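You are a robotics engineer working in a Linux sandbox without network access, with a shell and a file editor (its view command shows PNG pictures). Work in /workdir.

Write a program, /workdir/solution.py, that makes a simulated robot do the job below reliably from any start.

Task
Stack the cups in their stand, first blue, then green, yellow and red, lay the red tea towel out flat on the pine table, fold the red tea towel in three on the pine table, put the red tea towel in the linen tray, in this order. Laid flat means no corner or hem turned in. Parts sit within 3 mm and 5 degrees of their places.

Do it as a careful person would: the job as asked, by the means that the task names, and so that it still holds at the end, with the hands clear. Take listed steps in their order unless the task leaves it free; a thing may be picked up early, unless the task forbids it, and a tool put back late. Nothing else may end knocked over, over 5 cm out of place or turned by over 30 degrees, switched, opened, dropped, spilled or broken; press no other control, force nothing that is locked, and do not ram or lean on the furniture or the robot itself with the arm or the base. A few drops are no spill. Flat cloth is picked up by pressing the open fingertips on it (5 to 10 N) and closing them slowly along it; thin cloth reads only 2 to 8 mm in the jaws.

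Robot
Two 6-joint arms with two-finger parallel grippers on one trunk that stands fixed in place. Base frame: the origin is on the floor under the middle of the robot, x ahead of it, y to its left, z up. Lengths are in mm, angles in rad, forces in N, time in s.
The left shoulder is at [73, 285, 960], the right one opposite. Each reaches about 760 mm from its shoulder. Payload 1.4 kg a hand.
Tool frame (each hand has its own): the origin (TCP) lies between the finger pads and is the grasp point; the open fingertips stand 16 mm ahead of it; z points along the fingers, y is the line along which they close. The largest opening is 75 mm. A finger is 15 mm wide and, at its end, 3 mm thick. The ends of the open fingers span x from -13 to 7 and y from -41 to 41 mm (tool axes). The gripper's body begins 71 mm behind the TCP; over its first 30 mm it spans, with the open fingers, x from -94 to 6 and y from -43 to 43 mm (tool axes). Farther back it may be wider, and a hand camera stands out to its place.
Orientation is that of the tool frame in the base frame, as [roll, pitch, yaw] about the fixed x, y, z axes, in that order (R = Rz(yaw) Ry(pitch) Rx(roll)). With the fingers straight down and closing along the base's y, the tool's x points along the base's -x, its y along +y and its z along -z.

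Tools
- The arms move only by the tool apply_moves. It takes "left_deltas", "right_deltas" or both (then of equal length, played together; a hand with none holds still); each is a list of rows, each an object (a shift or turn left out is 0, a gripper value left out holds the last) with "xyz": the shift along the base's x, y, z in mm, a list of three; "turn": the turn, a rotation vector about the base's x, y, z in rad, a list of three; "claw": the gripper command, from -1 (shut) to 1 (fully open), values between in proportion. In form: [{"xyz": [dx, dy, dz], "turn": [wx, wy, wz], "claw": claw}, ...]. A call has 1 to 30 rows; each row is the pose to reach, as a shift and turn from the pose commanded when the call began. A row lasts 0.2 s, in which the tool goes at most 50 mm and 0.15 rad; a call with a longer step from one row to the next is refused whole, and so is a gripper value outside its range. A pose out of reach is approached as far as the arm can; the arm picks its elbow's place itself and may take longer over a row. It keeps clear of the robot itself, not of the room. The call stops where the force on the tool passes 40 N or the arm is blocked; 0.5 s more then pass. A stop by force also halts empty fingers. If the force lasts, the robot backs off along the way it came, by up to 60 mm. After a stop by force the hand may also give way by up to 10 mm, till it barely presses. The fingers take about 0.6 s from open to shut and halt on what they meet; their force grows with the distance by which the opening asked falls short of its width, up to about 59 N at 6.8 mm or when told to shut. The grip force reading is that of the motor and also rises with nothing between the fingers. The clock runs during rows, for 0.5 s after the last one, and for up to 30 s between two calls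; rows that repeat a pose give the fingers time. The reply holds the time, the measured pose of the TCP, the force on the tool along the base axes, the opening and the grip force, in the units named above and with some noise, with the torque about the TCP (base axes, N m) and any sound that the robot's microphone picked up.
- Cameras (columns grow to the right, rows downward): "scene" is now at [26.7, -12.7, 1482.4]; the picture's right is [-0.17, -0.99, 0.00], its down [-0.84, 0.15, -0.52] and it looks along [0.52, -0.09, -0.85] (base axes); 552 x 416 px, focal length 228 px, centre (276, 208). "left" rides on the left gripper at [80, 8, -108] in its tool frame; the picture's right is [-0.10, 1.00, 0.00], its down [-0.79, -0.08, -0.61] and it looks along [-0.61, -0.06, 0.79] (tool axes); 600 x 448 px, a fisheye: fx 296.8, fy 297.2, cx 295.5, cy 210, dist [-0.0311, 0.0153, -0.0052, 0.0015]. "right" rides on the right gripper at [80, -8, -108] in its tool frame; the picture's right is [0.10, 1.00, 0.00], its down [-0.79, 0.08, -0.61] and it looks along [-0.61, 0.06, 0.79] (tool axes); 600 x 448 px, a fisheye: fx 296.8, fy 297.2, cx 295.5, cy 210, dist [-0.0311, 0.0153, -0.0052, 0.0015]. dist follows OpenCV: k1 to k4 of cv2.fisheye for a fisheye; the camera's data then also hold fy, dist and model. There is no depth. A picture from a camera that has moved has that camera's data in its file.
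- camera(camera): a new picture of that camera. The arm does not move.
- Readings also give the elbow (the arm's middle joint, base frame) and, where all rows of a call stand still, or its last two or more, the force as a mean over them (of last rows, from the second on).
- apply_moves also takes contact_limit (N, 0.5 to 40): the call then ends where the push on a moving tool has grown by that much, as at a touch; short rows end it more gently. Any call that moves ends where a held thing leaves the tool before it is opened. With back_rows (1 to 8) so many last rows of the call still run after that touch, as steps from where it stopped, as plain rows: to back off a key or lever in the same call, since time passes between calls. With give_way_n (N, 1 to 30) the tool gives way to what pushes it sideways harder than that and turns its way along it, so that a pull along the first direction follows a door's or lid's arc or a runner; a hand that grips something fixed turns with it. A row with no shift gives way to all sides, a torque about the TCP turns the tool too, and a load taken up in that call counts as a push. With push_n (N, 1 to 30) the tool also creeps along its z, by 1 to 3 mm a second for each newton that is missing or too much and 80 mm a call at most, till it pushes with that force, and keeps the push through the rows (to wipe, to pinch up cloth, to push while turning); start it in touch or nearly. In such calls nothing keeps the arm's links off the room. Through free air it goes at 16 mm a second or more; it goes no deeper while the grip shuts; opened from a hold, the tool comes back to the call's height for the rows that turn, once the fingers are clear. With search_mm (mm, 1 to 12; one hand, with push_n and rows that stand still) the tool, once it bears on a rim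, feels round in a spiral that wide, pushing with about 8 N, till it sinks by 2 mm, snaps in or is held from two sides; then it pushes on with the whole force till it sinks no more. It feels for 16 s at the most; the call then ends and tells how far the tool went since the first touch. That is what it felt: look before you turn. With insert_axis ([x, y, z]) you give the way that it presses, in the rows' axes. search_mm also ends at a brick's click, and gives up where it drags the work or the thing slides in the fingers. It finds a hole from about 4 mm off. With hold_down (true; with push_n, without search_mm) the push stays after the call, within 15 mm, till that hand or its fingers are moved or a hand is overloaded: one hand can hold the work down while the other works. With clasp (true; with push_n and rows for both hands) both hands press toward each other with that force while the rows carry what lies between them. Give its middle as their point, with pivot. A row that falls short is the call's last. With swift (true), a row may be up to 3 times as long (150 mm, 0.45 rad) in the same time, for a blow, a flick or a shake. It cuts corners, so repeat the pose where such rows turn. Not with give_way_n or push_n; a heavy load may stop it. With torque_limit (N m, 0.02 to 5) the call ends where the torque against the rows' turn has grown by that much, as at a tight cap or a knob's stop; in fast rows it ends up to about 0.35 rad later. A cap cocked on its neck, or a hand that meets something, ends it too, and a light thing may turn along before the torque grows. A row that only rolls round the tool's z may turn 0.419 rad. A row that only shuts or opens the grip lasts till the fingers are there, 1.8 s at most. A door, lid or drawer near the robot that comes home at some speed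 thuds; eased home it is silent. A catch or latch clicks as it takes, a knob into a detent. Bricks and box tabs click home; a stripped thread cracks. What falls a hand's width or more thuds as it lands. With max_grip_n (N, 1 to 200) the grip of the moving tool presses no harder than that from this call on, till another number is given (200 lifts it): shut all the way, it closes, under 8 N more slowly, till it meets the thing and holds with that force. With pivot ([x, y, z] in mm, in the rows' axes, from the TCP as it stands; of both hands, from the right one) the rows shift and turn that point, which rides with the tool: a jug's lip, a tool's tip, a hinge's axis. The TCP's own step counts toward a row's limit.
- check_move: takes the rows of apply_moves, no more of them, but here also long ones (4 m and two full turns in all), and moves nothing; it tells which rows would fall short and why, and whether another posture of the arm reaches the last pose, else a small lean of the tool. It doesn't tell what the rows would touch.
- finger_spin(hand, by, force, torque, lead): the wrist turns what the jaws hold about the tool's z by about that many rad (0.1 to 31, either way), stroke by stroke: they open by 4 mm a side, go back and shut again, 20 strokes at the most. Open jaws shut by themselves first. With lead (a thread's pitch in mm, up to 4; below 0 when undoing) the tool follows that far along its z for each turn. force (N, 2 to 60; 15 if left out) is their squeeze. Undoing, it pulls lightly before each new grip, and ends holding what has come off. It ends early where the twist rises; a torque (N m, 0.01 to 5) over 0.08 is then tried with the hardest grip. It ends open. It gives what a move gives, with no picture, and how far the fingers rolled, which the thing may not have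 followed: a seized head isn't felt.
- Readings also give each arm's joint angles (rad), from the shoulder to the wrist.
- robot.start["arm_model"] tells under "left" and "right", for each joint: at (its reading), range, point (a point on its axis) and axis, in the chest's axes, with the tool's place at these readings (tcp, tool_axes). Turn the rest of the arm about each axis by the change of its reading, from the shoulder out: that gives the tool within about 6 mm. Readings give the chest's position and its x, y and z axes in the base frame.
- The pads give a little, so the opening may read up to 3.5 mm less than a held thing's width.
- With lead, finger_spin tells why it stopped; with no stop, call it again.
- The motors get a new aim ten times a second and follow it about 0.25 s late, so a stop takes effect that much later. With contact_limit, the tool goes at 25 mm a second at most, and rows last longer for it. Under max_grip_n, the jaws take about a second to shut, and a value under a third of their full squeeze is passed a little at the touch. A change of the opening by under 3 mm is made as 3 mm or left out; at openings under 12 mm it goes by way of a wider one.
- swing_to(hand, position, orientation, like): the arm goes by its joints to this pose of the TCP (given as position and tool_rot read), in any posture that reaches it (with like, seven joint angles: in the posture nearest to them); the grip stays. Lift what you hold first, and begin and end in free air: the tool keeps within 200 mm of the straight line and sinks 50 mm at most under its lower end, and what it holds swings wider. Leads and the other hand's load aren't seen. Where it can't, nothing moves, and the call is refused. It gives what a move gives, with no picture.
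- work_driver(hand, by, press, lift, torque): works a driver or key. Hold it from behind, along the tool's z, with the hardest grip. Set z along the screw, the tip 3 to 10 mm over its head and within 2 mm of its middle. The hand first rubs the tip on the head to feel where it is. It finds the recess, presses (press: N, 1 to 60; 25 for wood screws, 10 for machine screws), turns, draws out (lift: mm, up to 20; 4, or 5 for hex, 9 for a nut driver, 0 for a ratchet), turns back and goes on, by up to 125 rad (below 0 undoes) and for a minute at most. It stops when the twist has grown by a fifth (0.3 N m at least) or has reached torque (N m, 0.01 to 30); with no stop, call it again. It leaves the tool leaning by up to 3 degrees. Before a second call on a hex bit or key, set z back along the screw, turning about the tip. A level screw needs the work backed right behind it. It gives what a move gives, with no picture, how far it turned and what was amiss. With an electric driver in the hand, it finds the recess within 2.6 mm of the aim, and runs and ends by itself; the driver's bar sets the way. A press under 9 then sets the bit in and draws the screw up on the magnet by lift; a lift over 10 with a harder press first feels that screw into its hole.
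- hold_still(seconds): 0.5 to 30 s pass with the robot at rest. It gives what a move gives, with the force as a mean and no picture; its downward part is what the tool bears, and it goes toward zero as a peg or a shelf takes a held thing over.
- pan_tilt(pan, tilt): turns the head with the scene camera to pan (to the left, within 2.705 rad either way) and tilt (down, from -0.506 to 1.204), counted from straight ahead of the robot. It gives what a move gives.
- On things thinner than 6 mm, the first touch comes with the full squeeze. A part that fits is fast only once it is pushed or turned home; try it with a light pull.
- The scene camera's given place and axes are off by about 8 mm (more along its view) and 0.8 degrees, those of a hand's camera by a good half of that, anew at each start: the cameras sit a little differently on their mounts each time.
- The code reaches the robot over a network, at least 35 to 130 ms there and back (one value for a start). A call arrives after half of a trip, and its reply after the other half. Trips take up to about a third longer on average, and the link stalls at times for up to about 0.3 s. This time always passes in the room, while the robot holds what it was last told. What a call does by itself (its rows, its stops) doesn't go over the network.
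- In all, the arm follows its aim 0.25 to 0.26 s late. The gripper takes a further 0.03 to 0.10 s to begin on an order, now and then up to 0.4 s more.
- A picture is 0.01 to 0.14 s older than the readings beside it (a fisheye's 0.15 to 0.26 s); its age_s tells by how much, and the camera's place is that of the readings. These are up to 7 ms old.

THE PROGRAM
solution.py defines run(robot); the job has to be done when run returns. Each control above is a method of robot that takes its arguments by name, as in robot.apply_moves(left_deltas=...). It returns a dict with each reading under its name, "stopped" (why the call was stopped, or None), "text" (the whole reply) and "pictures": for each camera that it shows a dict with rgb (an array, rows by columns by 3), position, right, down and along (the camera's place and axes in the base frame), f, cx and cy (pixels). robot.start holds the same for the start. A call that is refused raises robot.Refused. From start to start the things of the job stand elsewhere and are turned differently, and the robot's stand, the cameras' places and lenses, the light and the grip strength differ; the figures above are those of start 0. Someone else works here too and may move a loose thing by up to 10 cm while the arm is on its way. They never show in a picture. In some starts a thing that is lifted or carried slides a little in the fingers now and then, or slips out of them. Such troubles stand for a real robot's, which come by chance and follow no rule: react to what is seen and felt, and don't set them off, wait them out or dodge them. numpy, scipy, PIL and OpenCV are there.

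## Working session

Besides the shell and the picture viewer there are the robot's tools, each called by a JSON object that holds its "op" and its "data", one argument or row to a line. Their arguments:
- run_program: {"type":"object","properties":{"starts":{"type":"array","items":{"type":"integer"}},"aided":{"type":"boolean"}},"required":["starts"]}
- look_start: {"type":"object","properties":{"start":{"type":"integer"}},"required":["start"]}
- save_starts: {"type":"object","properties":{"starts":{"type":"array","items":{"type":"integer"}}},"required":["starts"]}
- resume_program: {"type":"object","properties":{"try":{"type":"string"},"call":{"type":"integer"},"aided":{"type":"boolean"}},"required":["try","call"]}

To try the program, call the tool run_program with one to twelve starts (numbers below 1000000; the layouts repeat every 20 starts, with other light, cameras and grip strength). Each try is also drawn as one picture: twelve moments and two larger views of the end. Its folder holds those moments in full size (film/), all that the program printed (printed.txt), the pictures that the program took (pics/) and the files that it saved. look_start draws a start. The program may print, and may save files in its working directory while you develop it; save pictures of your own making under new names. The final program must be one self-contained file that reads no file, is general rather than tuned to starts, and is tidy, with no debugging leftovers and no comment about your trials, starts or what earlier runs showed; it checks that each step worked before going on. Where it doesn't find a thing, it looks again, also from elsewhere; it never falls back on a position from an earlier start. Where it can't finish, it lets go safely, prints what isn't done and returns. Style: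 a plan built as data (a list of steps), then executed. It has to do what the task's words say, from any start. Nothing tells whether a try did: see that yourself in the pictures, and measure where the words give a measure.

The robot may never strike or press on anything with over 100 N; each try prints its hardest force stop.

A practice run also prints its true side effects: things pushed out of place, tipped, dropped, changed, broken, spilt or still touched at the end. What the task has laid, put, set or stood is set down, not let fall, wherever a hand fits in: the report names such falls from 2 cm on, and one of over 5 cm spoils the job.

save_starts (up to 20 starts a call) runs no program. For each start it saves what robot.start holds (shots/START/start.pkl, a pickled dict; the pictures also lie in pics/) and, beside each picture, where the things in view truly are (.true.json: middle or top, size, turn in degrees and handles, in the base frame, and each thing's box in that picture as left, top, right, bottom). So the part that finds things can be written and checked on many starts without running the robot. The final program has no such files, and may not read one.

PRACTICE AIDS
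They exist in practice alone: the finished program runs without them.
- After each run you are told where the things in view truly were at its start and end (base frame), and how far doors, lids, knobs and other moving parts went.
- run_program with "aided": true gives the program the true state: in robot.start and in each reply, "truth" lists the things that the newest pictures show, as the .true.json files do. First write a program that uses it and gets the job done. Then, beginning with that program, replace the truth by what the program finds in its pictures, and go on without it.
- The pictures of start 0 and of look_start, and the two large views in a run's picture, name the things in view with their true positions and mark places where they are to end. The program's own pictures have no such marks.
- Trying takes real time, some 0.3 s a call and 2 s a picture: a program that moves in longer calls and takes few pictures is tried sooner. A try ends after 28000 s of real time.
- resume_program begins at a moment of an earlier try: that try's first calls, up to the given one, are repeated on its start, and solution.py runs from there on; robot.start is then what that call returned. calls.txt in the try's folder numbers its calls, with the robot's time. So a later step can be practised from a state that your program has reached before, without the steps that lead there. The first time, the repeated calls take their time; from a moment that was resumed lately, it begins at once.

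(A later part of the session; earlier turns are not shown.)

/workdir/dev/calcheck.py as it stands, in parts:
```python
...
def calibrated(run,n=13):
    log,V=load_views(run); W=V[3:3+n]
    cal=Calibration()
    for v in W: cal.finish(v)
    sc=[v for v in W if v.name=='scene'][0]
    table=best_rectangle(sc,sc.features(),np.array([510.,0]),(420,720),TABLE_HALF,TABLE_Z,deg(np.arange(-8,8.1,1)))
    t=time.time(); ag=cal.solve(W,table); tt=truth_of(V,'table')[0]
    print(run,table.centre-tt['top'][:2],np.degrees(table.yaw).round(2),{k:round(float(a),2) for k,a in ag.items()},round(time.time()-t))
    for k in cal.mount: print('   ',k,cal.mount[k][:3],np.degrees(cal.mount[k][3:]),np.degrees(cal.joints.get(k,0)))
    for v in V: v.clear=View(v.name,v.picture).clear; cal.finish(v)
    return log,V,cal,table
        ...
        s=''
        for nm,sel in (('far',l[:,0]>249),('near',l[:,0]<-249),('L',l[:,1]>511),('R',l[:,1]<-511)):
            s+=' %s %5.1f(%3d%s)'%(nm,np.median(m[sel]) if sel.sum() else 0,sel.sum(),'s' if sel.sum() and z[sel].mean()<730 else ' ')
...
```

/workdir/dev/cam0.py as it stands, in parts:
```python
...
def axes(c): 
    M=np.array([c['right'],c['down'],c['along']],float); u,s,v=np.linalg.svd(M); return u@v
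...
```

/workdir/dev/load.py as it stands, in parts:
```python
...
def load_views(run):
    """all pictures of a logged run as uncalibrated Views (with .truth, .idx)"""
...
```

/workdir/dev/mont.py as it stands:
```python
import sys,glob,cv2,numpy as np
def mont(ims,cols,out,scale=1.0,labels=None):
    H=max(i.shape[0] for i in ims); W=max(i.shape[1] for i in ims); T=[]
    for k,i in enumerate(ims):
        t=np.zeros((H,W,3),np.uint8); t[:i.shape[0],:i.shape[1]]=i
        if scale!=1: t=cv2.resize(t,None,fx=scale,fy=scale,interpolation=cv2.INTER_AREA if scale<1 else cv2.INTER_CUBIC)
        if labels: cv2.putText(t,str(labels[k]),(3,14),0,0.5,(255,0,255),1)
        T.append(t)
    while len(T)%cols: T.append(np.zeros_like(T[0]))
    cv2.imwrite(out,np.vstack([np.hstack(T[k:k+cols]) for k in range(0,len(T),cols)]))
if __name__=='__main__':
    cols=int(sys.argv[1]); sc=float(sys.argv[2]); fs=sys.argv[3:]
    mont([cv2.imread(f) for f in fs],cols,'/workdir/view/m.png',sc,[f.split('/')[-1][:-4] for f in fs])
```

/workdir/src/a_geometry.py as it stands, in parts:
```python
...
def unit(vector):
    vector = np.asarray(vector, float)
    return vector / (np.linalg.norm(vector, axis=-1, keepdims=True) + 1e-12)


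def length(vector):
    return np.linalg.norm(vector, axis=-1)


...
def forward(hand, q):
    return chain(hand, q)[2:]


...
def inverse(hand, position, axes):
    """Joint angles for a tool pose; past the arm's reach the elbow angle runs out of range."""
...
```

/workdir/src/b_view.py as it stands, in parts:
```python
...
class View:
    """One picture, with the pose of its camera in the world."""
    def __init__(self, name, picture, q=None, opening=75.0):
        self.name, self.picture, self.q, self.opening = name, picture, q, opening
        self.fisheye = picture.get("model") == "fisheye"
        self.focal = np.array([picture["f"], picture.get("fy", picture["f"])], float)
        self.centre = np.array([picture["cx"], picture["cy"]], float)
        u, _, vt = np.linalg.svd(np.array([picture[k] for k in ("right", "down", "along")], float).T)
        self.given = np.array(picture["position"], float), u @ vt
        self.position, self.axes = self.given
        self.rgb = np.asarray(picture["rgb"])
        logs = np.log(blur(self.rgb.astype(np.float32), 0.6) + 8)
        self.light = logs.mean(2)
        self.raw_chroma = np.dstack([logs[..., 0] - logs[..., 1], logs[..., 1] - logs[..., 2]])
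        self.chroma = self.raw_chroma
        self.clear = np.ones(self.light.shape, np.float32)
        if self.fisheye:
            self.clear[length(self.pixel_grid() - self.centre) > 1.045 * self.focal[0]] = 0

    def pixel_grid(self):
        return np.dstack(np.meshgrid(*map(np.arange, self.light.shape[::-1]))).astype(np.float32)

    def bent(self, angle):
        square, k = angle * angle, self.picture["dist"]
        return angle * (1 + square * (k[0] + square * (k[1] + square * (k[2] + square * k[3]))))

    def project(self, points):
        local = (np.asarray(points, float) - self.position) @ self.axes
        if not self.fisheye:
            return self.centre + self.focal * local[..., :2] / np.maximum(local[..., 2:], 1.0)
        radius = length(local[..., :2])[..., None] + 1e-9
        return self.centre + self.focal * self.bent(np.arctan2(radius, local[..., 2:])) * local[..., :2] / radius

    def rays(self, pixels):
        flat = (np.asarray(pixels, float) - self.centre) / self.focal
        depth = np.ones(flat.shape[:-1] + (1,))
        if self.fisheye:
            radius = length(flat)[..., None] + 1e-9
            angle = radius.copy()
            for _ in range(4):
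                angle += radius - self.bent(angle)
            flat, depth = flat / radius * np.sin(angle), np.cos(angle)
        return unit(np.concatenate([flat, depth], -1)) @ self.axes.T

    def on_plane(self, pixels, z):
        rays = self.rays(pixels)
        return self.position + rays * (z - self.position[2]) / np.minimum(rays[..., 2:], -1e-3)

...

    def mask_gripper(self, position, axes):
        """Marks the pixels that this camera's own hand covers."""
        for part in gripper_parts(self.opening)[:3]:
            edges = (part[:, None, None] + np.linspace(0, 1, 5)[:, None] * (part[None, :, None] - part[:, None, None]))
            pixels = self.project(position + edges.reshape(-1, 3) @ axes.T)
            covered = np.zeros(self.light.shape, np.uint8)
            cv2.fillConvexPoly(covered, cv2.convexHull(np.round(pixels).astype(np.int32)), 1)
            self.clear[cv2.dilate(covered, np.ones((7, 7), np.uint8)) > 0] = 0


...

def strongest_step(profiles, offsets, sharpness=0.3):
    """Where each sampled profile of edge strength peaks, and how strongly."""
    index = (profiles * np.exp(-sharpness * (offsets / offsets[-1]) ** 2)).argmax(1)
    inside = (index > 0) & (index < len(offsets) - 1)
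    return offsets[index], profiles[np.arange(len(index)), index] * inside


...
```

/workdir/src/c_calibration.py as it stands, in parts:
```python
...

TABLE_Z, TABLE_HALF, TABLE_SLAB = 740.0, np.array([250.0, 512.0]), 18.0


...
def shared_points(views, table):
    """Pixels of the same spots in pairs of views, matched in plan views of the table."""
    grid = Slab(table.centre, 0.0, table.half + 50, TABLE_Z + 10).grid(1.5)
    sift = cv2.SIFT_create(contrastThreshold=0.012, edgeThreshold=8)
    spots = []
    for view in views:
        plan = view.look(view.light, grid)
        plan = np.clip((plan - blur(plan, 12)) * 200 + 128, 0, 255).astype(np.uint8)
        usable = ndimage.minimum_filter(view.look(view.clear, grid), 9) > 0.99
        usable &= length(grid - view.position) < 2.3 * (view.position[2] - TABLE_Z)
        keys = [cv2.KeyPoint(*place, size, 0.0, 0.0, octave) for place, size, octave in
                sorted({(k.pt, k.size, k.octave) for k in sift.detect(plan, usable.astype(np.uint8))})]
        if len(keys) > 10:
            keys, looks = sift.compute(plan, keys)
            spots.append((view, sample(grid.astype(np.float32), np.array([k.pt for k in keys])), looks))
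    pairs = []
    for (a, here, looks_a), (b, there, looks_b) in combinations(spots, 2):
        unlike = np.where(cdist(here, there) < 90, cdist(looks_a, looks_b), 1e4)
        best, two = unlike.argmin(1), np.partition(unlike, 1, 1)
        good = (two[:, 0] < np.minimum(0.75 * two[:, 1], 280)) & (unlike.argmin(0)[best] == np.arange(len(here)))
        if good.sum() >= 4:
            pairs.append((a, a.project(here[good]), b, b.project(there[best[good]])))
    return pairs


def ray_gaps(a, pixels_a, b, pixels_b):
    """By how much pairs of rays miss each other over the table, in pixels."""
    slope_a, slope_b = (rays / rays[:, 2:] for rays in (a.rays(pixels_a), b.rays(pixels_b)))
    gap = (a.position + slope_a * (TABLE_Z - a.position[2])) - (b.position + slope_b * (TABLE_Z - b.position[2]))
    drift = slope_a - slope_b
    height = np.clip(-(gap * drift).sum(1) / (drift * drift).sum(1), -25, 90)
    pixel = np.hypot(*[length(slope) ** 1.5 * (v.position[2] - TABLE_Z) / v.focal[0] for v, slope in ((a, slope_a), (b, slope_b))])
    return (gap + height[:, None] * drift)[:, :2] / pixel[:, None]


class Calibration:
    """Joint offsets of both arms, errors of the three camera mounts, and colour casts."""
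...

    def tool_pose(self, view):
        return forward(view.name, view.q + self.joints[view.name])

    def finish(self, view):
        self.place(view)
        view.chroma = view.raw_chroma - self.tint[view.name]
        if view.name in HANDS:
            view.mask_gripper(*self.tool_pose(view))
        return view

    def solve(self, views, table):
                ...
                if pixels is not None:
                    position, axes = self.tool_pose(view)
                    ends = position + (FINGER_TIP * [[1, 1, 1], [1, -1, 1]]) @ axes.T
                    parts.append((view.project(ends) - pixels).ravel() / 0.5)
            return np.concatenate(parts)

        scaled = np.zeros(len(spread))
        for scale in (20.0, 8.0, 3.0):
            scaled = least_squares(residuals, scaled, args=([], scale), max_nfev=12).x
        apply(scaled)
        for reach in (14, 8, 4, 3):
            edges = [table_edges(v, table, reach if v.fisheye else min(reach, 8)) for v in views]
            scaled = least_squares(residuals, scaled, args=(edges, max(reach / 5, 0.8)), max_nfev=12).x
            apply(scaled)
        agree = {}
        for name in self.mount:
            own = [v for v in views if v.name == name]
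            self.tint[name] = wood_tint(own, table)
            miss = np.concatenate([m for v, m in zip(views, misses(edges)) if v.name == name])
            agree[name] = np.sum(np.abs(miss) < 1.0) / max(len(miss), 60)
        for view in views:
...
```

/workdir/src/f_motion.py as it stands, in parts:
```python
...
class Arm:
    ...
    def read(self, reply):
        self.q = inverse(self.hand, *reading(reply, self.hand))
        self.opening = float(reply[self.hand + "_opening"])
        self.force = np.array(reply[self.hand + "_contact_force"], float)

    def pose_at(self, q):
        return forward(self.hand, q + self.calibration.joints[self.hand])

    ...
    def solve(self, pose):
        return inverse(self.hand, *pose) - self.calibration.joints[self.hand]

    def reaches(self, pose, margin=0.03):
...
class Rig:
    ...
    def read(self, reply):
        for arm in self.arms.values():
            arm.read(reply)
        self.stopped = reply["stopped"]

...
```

View /workdir/view/m.png

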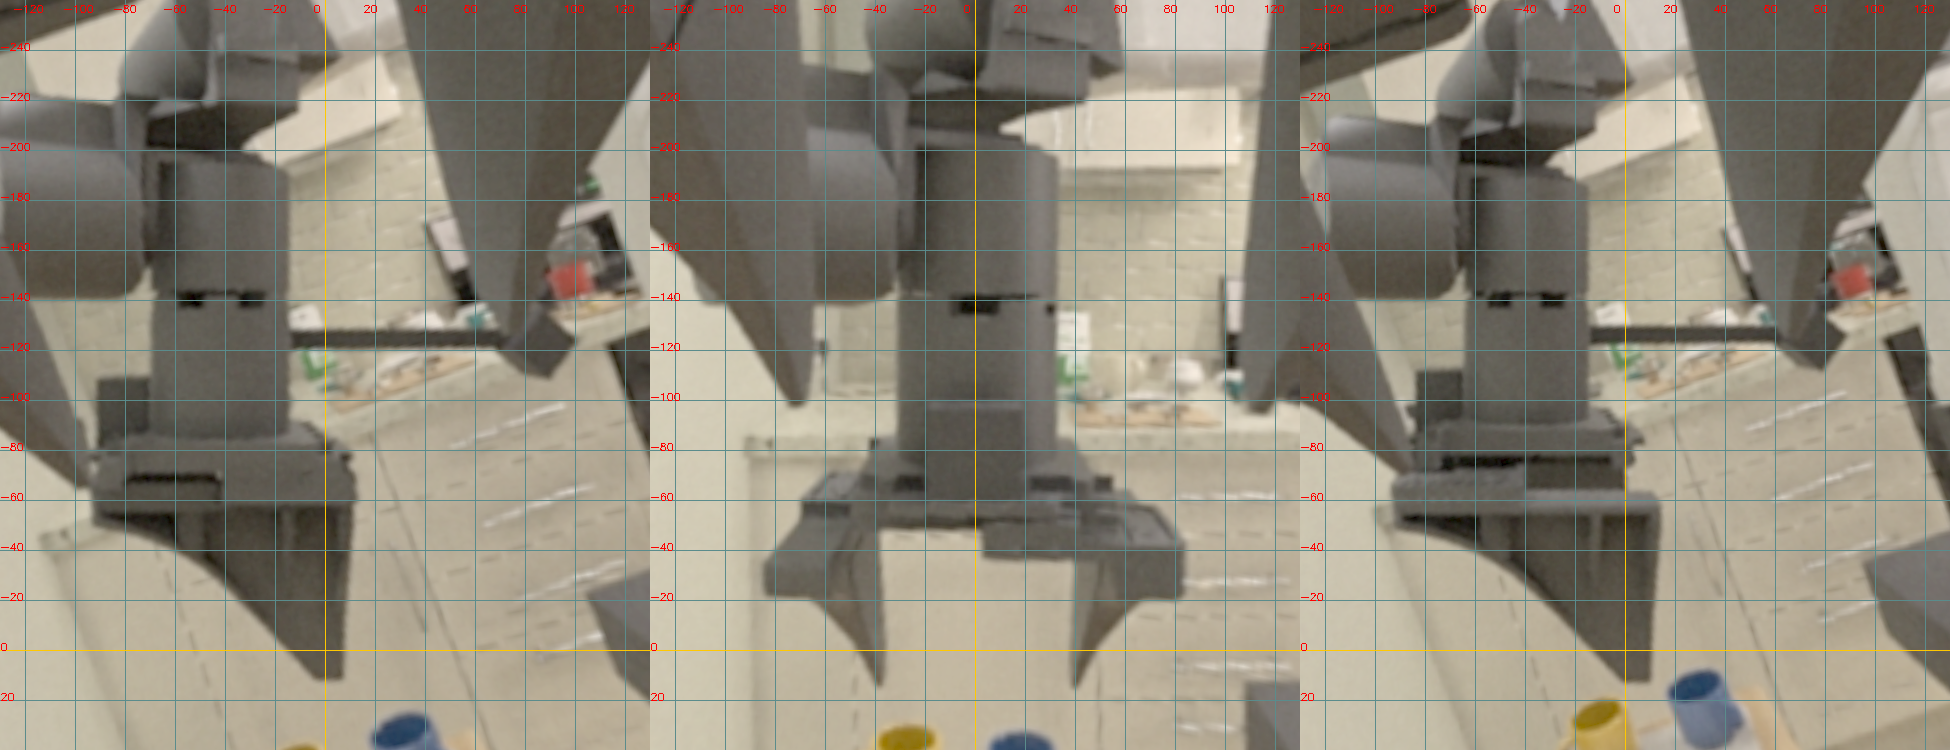

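```bash
cd /workdir; ls runs/003_start2/pics/*.png runs/003_start2/*.pkl; python3 dev/mont.py 4 0.75 $(ls runs/003_start2/pics/*right.png | tail -12)
```

```text
runs/003_start2/fits.pkl
runs/003_start2/log.pkl
runs/003_start2/pics/000_left.png
runs/003_start2/pics/000_right.png
runs/003_start2/pics/000_scene.png
runs/003_start2/pics/002_scene.png
runs/003_start2/pics/004_right.png
runs/003_start2/pics/006_right.png
runs/003_start2/pics/009_right.png
runs/003_start2/pics/011_right.png
runs/003_start2/pics/013_right.png
runs/003_start2/pics/015_right.png
runs/003_start2/pics/019_left.png
runs/003_start2/pics/022_left.png
runs/003_start2/pics/024_left.png
runs/003_start2/pics/025_right.png
runs/003_start2/pics/026_scene.png
runs/003_start2/pics/031_right.png
runs/003_start2/pics/033_right.png
runs/003_start2/pics/035_right.png
runs/003_start2/pics/038_right.png
runs/003_start2/pics/043_left.png
runs/003_start2/pics/045_left.png
```

View /workdir/view/m.png

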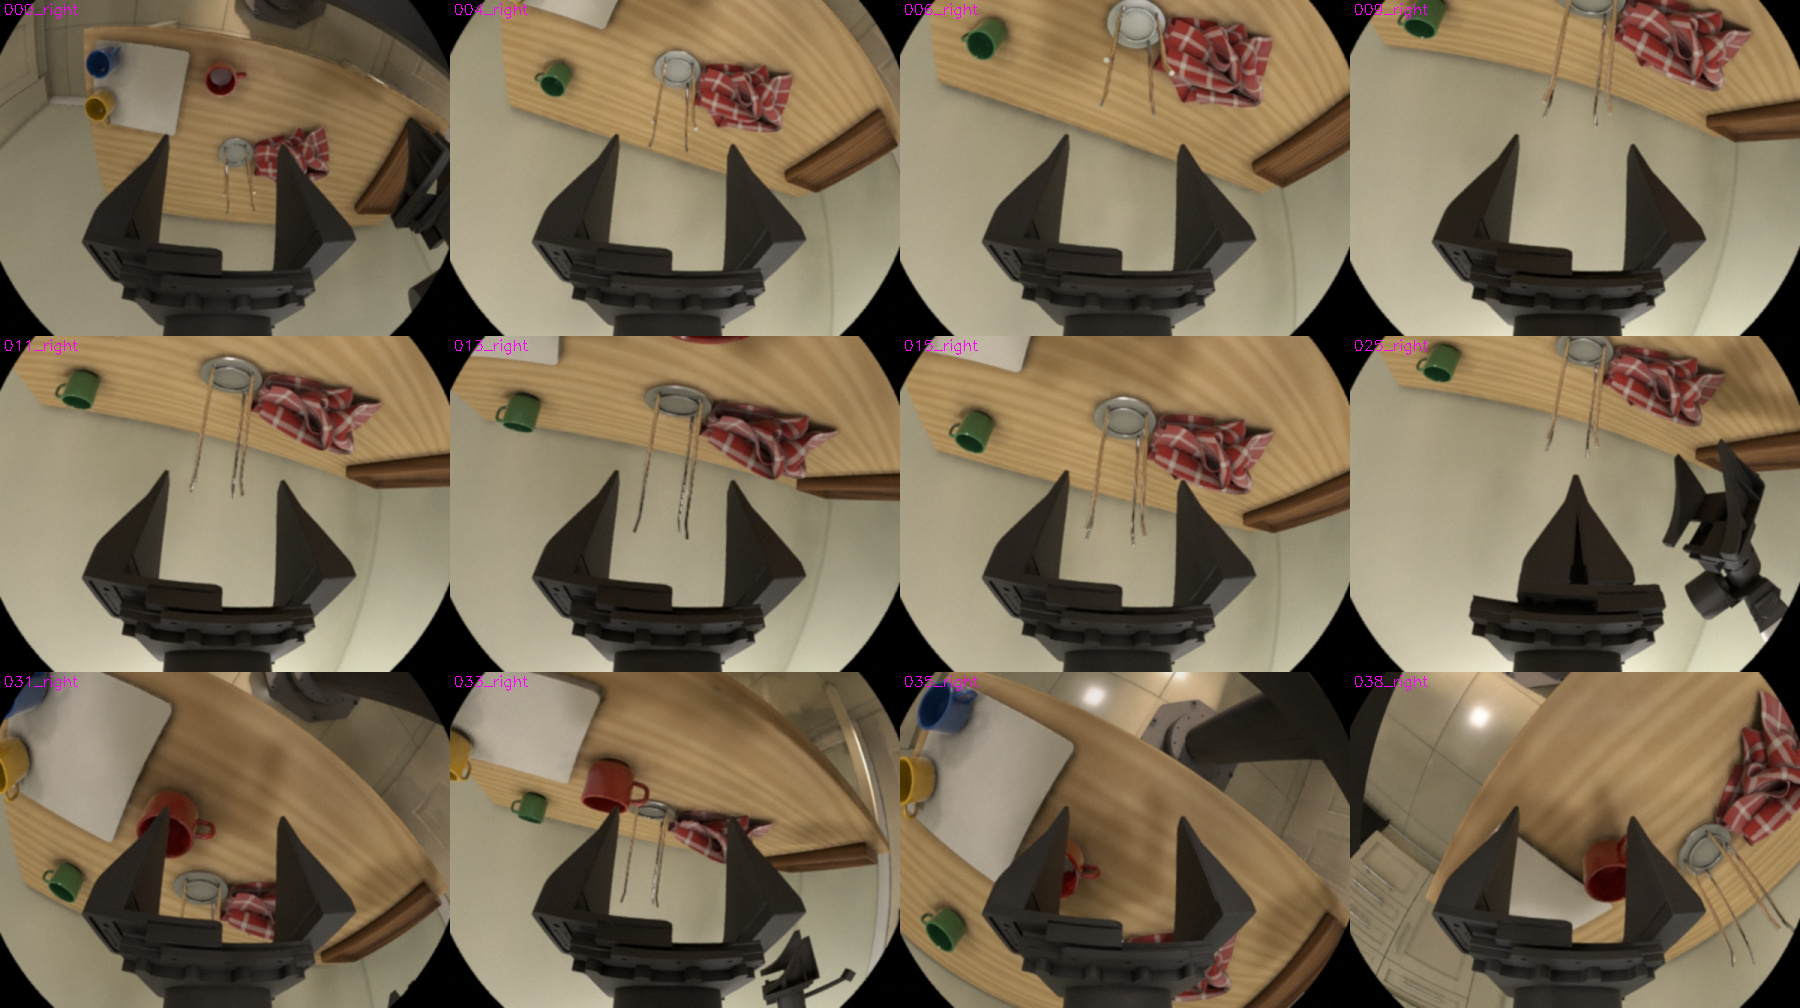

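```bash
cd /workdir; python3 - <<'EOF'
exec(open('/workdir/dev/load.py').read())
ims=[]
for f,c,w in (('033',(220,150),60),('031',(235,200),60),('013',(95,100),40),('013',(300,90),60),('013',(285,215),60),('006',(315,45),60)):
    im=cv2.imread('runs/003_start2/pics/%s_right.png'%f); im=cv2.copyMakeBorder(im,w,w,w,w,0)[c[1]:c[1]+2*w,c[0]:c[0]+2*w]
    ims.append(cv2.resize(im,(600,600),interpolation=cv2.INTER_CUBIC)[::-1,::-1])
mont(ims,3,'view/m.png',0.85)
EOF
```

```text
(no output)
```

View /workdir/view/m.png

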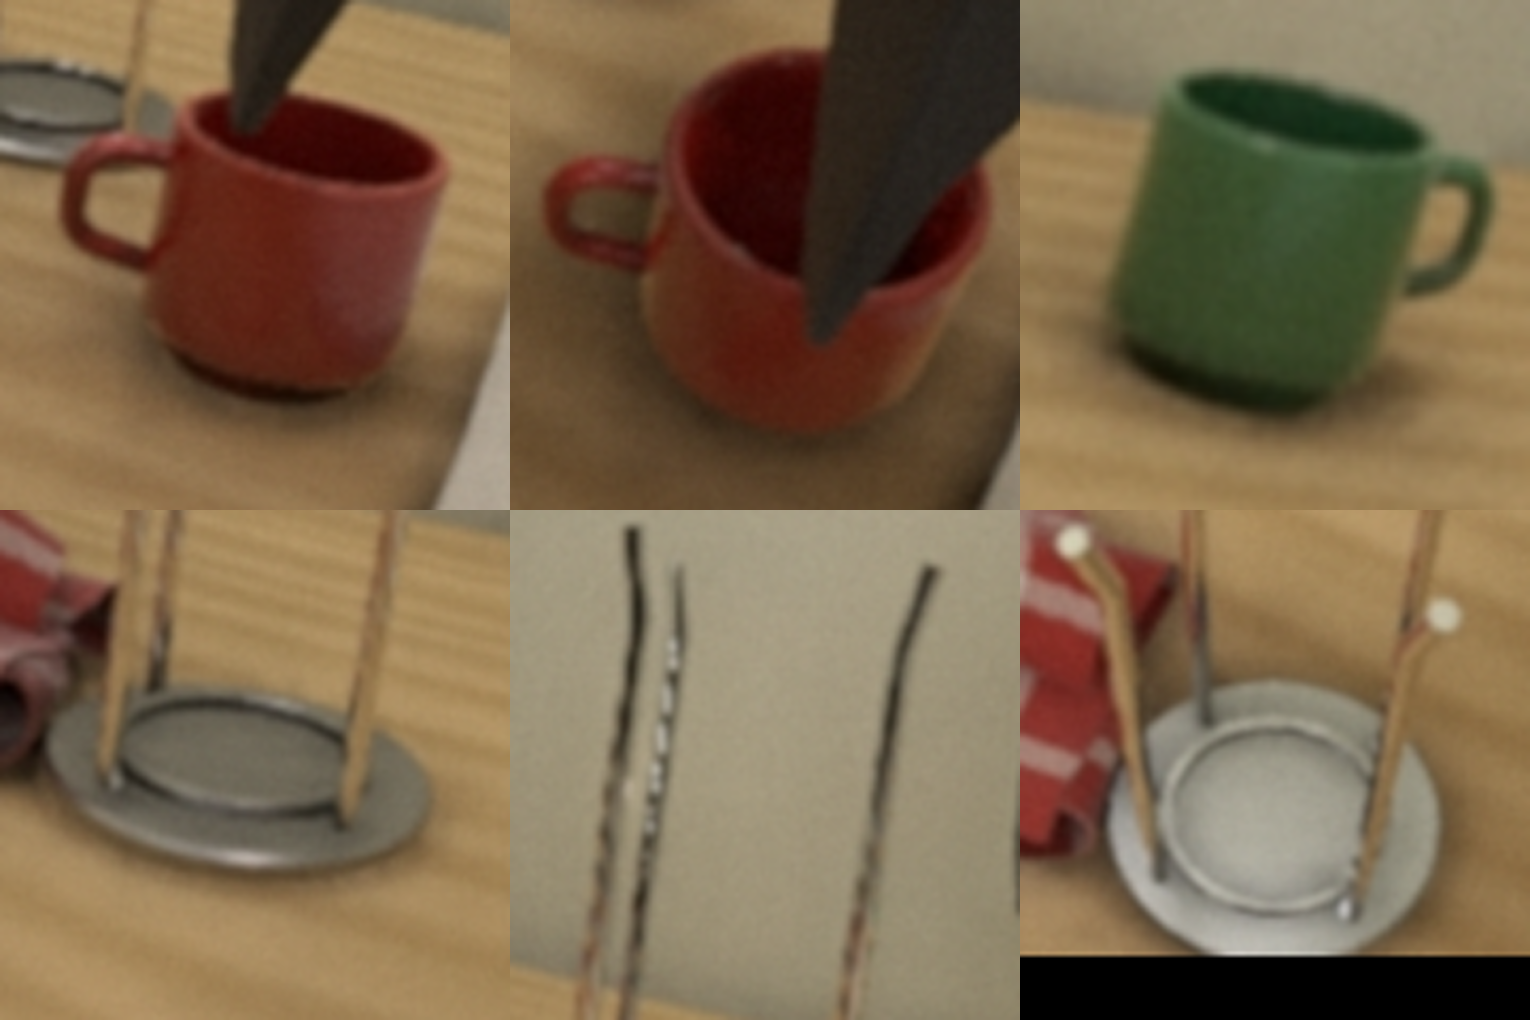

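```bash
cd /workdir; python3 - <<'EOF'
s=open('src/b_view.py').read()
old=s[s.index('    def rays(self, pixels):'):s.index('    def on_plane')]
new='''    def own_rays(self, pixels):
        """Unit rays through pixels, in the camera's axes."""
        flat = (np.asarray(pixels, float) - self.centre) / self.focal
        depth = np.ones(flat.shape[:-1] + (1,))
        if self.fisheye:
            radius = length(flat)[..., None] + 1e-9
            angle = radius.copy()
            for _ in range(4):
                angle += radius - self.bent(angle)
            flat, depth = flat / radius * np.sin(angle), np.cos(angle)
        return unit(np.concatenate([flat, depth], -1))

    def rays(self, pixels):
        return self.own_rays(pixels) @ self.axes.T

'''
s=s.replace(old,new)
s=s.replace('''        self.clear = np.ones(self.light.shape, np.float32)
        if self.fisheye:
            self.clear[length(self.pixel_grid() - self.centre) > 1.045 * self.focal[0]] = 0
''','''        self.clear = self.lens()

    def lens(self):
        """1 where the lens shows anything."""
        rim = 1.045 * self.focal[0] if self.fisheye else np.inf
        return (length(self.pixel_grid() - self.centre) < rim).astype(np.float32)
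''')
old=s[s.index('    def mask_gripper'):s.index('def strongest_step')]
new='''    def cover(self, points, grow=0):
        """Mask of the convex hull of world points."""
        mask = np.zeros(self.light.shape, np.uint8)
        pixels = np.clip(self.project(points.reshape(-1, 3)), -2000, 2000)
        cv2.fillConvexPoly(mask, cv2.convexHull(np.round(pixels * 8).astype(np.int32)), 1, shift=3)
        return cv2.dilate(mask, np.ones((2 * grow + 1,) * 2, np.uint8)) > 0

    def mask_gripper(self, position, axes):
        """Marks the pixels that this camera's own hand covers."""
        self.clear = self.lens()
        for part in gripper_parts(self.opening)[:5]:
            self.clear[self.cover(position + lattice(part, 15.0) @ axes.T, 3)] = 0


def box(xs, ys, zs):
    return np.array([[x, y, z] for x in xs for y in ys for z in zs], float)


def lattice(corners, step):
    """Points at most a step apart on all lines between the corners of a convex part."""
    lines = [np.linspace(a, b, int(length(a - b) / step) + 2) for a, b in combinations(corners, 2)]
    return np.vstack(lines)


def gripper_parts(opening):
    """Corners of the hand's convex parts in tool axes: fingers, palm, wrist, camera and its stalk."""
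    tip = np.array([[7, 0, 16], [7, 3, 16], [-3, 0, 16], [-3, 3, 16], [8, 0, -8], [7, 9, -8], [-26, 0, -8], [-26, 6, -8]])
    root = np.array([[8, 0, -8], [7, 9, -8], [-26, 0, -8], [-26, 6, -8], [9, 0, -58], [9, 27, -58], [8, 20, -36],
                     [-80, 0, -58], [-80, 24, -58]])
    fingers = [(part + [0, opening / 2, 0]) * [1, side, 1] for part in (tip, root) for side in (1, -1)]
    reach = max(43, opening / 2 + 26)
    return fingers + [box((8, -93), (-reach, reach), (-56, -85)), box((-14, -128), (-45, 45), (-140, -215)),
                      box((-14, -93), (-32, 32), (-85, -140)),
                      np.array([[x, y, z] for x, z in ((91, -107), (102, -123), (84, -140), (68, -119)) for y in (-22, 22)]),
                      box((-14, 75), (-12, 12), (-121, -129))]


'''
s=s.replace(old,new)
open('src/b_view.py','w').write(s)

s=open('src/c_calibration.py').read()
s=s.replace('''"""Pixels of the same spots in pairs of views, matched in plan views of the table."""''','''"""Rays to the same spots in pairs of views, matched in plan views of the table."""''')
s=s.replace("contrastThreshold=0.012, edgeThreshold=8","contrastThreshold=0.016, edgeThreshold=5")
s=s.replace("pairs.append((a, a.project(here[good]), b, b.project(there[best[good]])))","pairs.append((a, unit(here[good] - a.position) @ a.axes, b, unit(there[best[good]] - b.position) @ b.axes))")
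s=s.replace('''def ray_gaps(a, pixels_a, b, pixels_b):''','''def ray_gaps(a, rays_a, b, rays_b):''')
s=s.replace("(a.rays(pixels_a), b.rays(pixels_b))","(rays_a @ a.axes.T, rays_b @ b.axes.T)")
s=s.replace('''    def tool_pose(self, view):
        return forward(view.name, view.q + self.joints[view.name])
''','''    def offsets(self, hand, q):
        """True joint angles minus those read; the hand's weight takes up the wrist's play."""
        return self.joints[hand] - WRIST_PLAY * np.tanh(q / 0.08)

    def tool_pose(self, view):
        return forward(view.name, view.q + self.offsets(view.name, view.q))
''')
s=s.replace('''TABLE_SLAB = 740.0, np.array([250.0, 512.0]), 18.0
''','''TABLE_SLAB = 740.0, np.array([251.0, 513.0]), 16.0
WRIST_PLAY = np.array([0, 0, 0, 0, 0.007, 0])
''')
s=s.replace('''        for view in views:
            view.clear = View(view.name, view.picture).clear
            self.finish(view)
''','''        for view in views:
            self.finish(view)
''')
s=s.replace("scaled = least_squares(residuals, scaled, args=([], scale), max_nfev=12).x","scaled = least_squares(residuals, scaled, args=([], scale), max_nfev=6).x")
s=s.replace("max(reach / 5, 0.8)), max_nfev=12).x","max(reach / 5, 0.8)), max_nfev=6).x")
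open('src/c_calibration.py','w').write(s)

s=open('src/f_motion.py').read()
s=s.replace("return forward(self.hand, q + self.calibration.joints[self.hand])","return forward(self.hand, q + self.calibration.offsets(self.hand, q))")
s=s.replace('''        return inverse(self.hand, *pose) - self.calibration.joints[self.hand]
''','''        true = inverse(self.hand, *pose)
        return true - self.calibration.offsets(self.hand, true - self.calibration.joints[self.hand])
''')
open('src/f_motion.py','w').write(s)
EOF
sed -i 's/for v in V: v.clear=View(v.name,v.picture).clear; cal.finish(v)/for v in V: cal.finish(v)/; s/l\[:,0\]>249/l[:,0]>250/; s/l\[:,0\]<-249/l[:,0]<-250/; s/l\[:,1\]>511/l[:,1]>512/; s/l\[:,1\]<-511/l[:,1]<-512/' dev/calcheck.py
python3 dev/calcheck.py 009_start2 009_start3 009_start5 | grep -v far
python3 - <<'EOF'
exec(open('/workdir/dev/load.py').read())
ims=[]
for run,ks in (('009_start2',(4,-4)),('009_start3',(4,8)),('009_start5',(4,8))):
    log,V=load_views(run); cal=Calibration(); cal.__dict__.update(pickle.load(open('runs/%s/cal2.pkl'%run,'rb'))[0])
    for k in ks:
        v=cal.finish(V[k]); im=v.rgb[...,::-1].copy(); e=cv2.morphologyEx(v.clear,cv2.MORPH_GRADIENT,np.ones((2,2)))>0; im[e]=(0,255,0); ims.append(im)
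mont(ims,3,'view/m.png')
EOF
```

```text
009_start2 [ -3.47 -11.33] -1.33 {'scene': 0.99, 'left': 0.92, 'right': 0.89} 7
    scene [ 2.54 -3.96 -1.93] [-0.78  0.17  0.96] 0.0
    left [ 0.62 -4.38 -3.69] [-0.32  0.05 -0.03] [-0.86  0.67 -2.34  0.54 -1.06  1.88]
    right [-2.32 -5.76 -5.39] [-0.52  0.14 -0.25] [-1.24  0.07 -1.08  2.61 -0.25 -3.73]
009_start3 [ -5.41 -12.04] -1.44 {'scene': 0.93, 'left': 0.89, 'right': 0.72} 6
    scene [ 1.65 -0.89  1.51] [-0.14  0.51  0.63] 0.0
    left [ 2.19 -1.75  5.1 ] [-0.21 -0.24  0.01] [-1.21  0.   -1.1   0.13  0.39  0.08]
    right [-0.99 -3.47 -3.57] [-0.22  0.02 -0.32] [-0.79 -0.46  0.07  2.47 -3.28 -2.44]
009_start5 [-9.59 18.21] 2.44 {'scene': 1.0, 'left': 0.84, 'right': 0.89} 7
    scene [  0.88  -0.63 -15.01] [ 0.5  -1.1  -1.35] 0.0
    left [-0.25 -3.58  4.29] [-1.16 -0.33  0.62] [ 2.    1.02 -1.5   6.75  1.84  2.29]
    right [-1.61 -0.54  2.65] [-0.61 -0.18 -0.04] [ 2.42  0.32 -1.59  0.45 -0.64  1.04]
```

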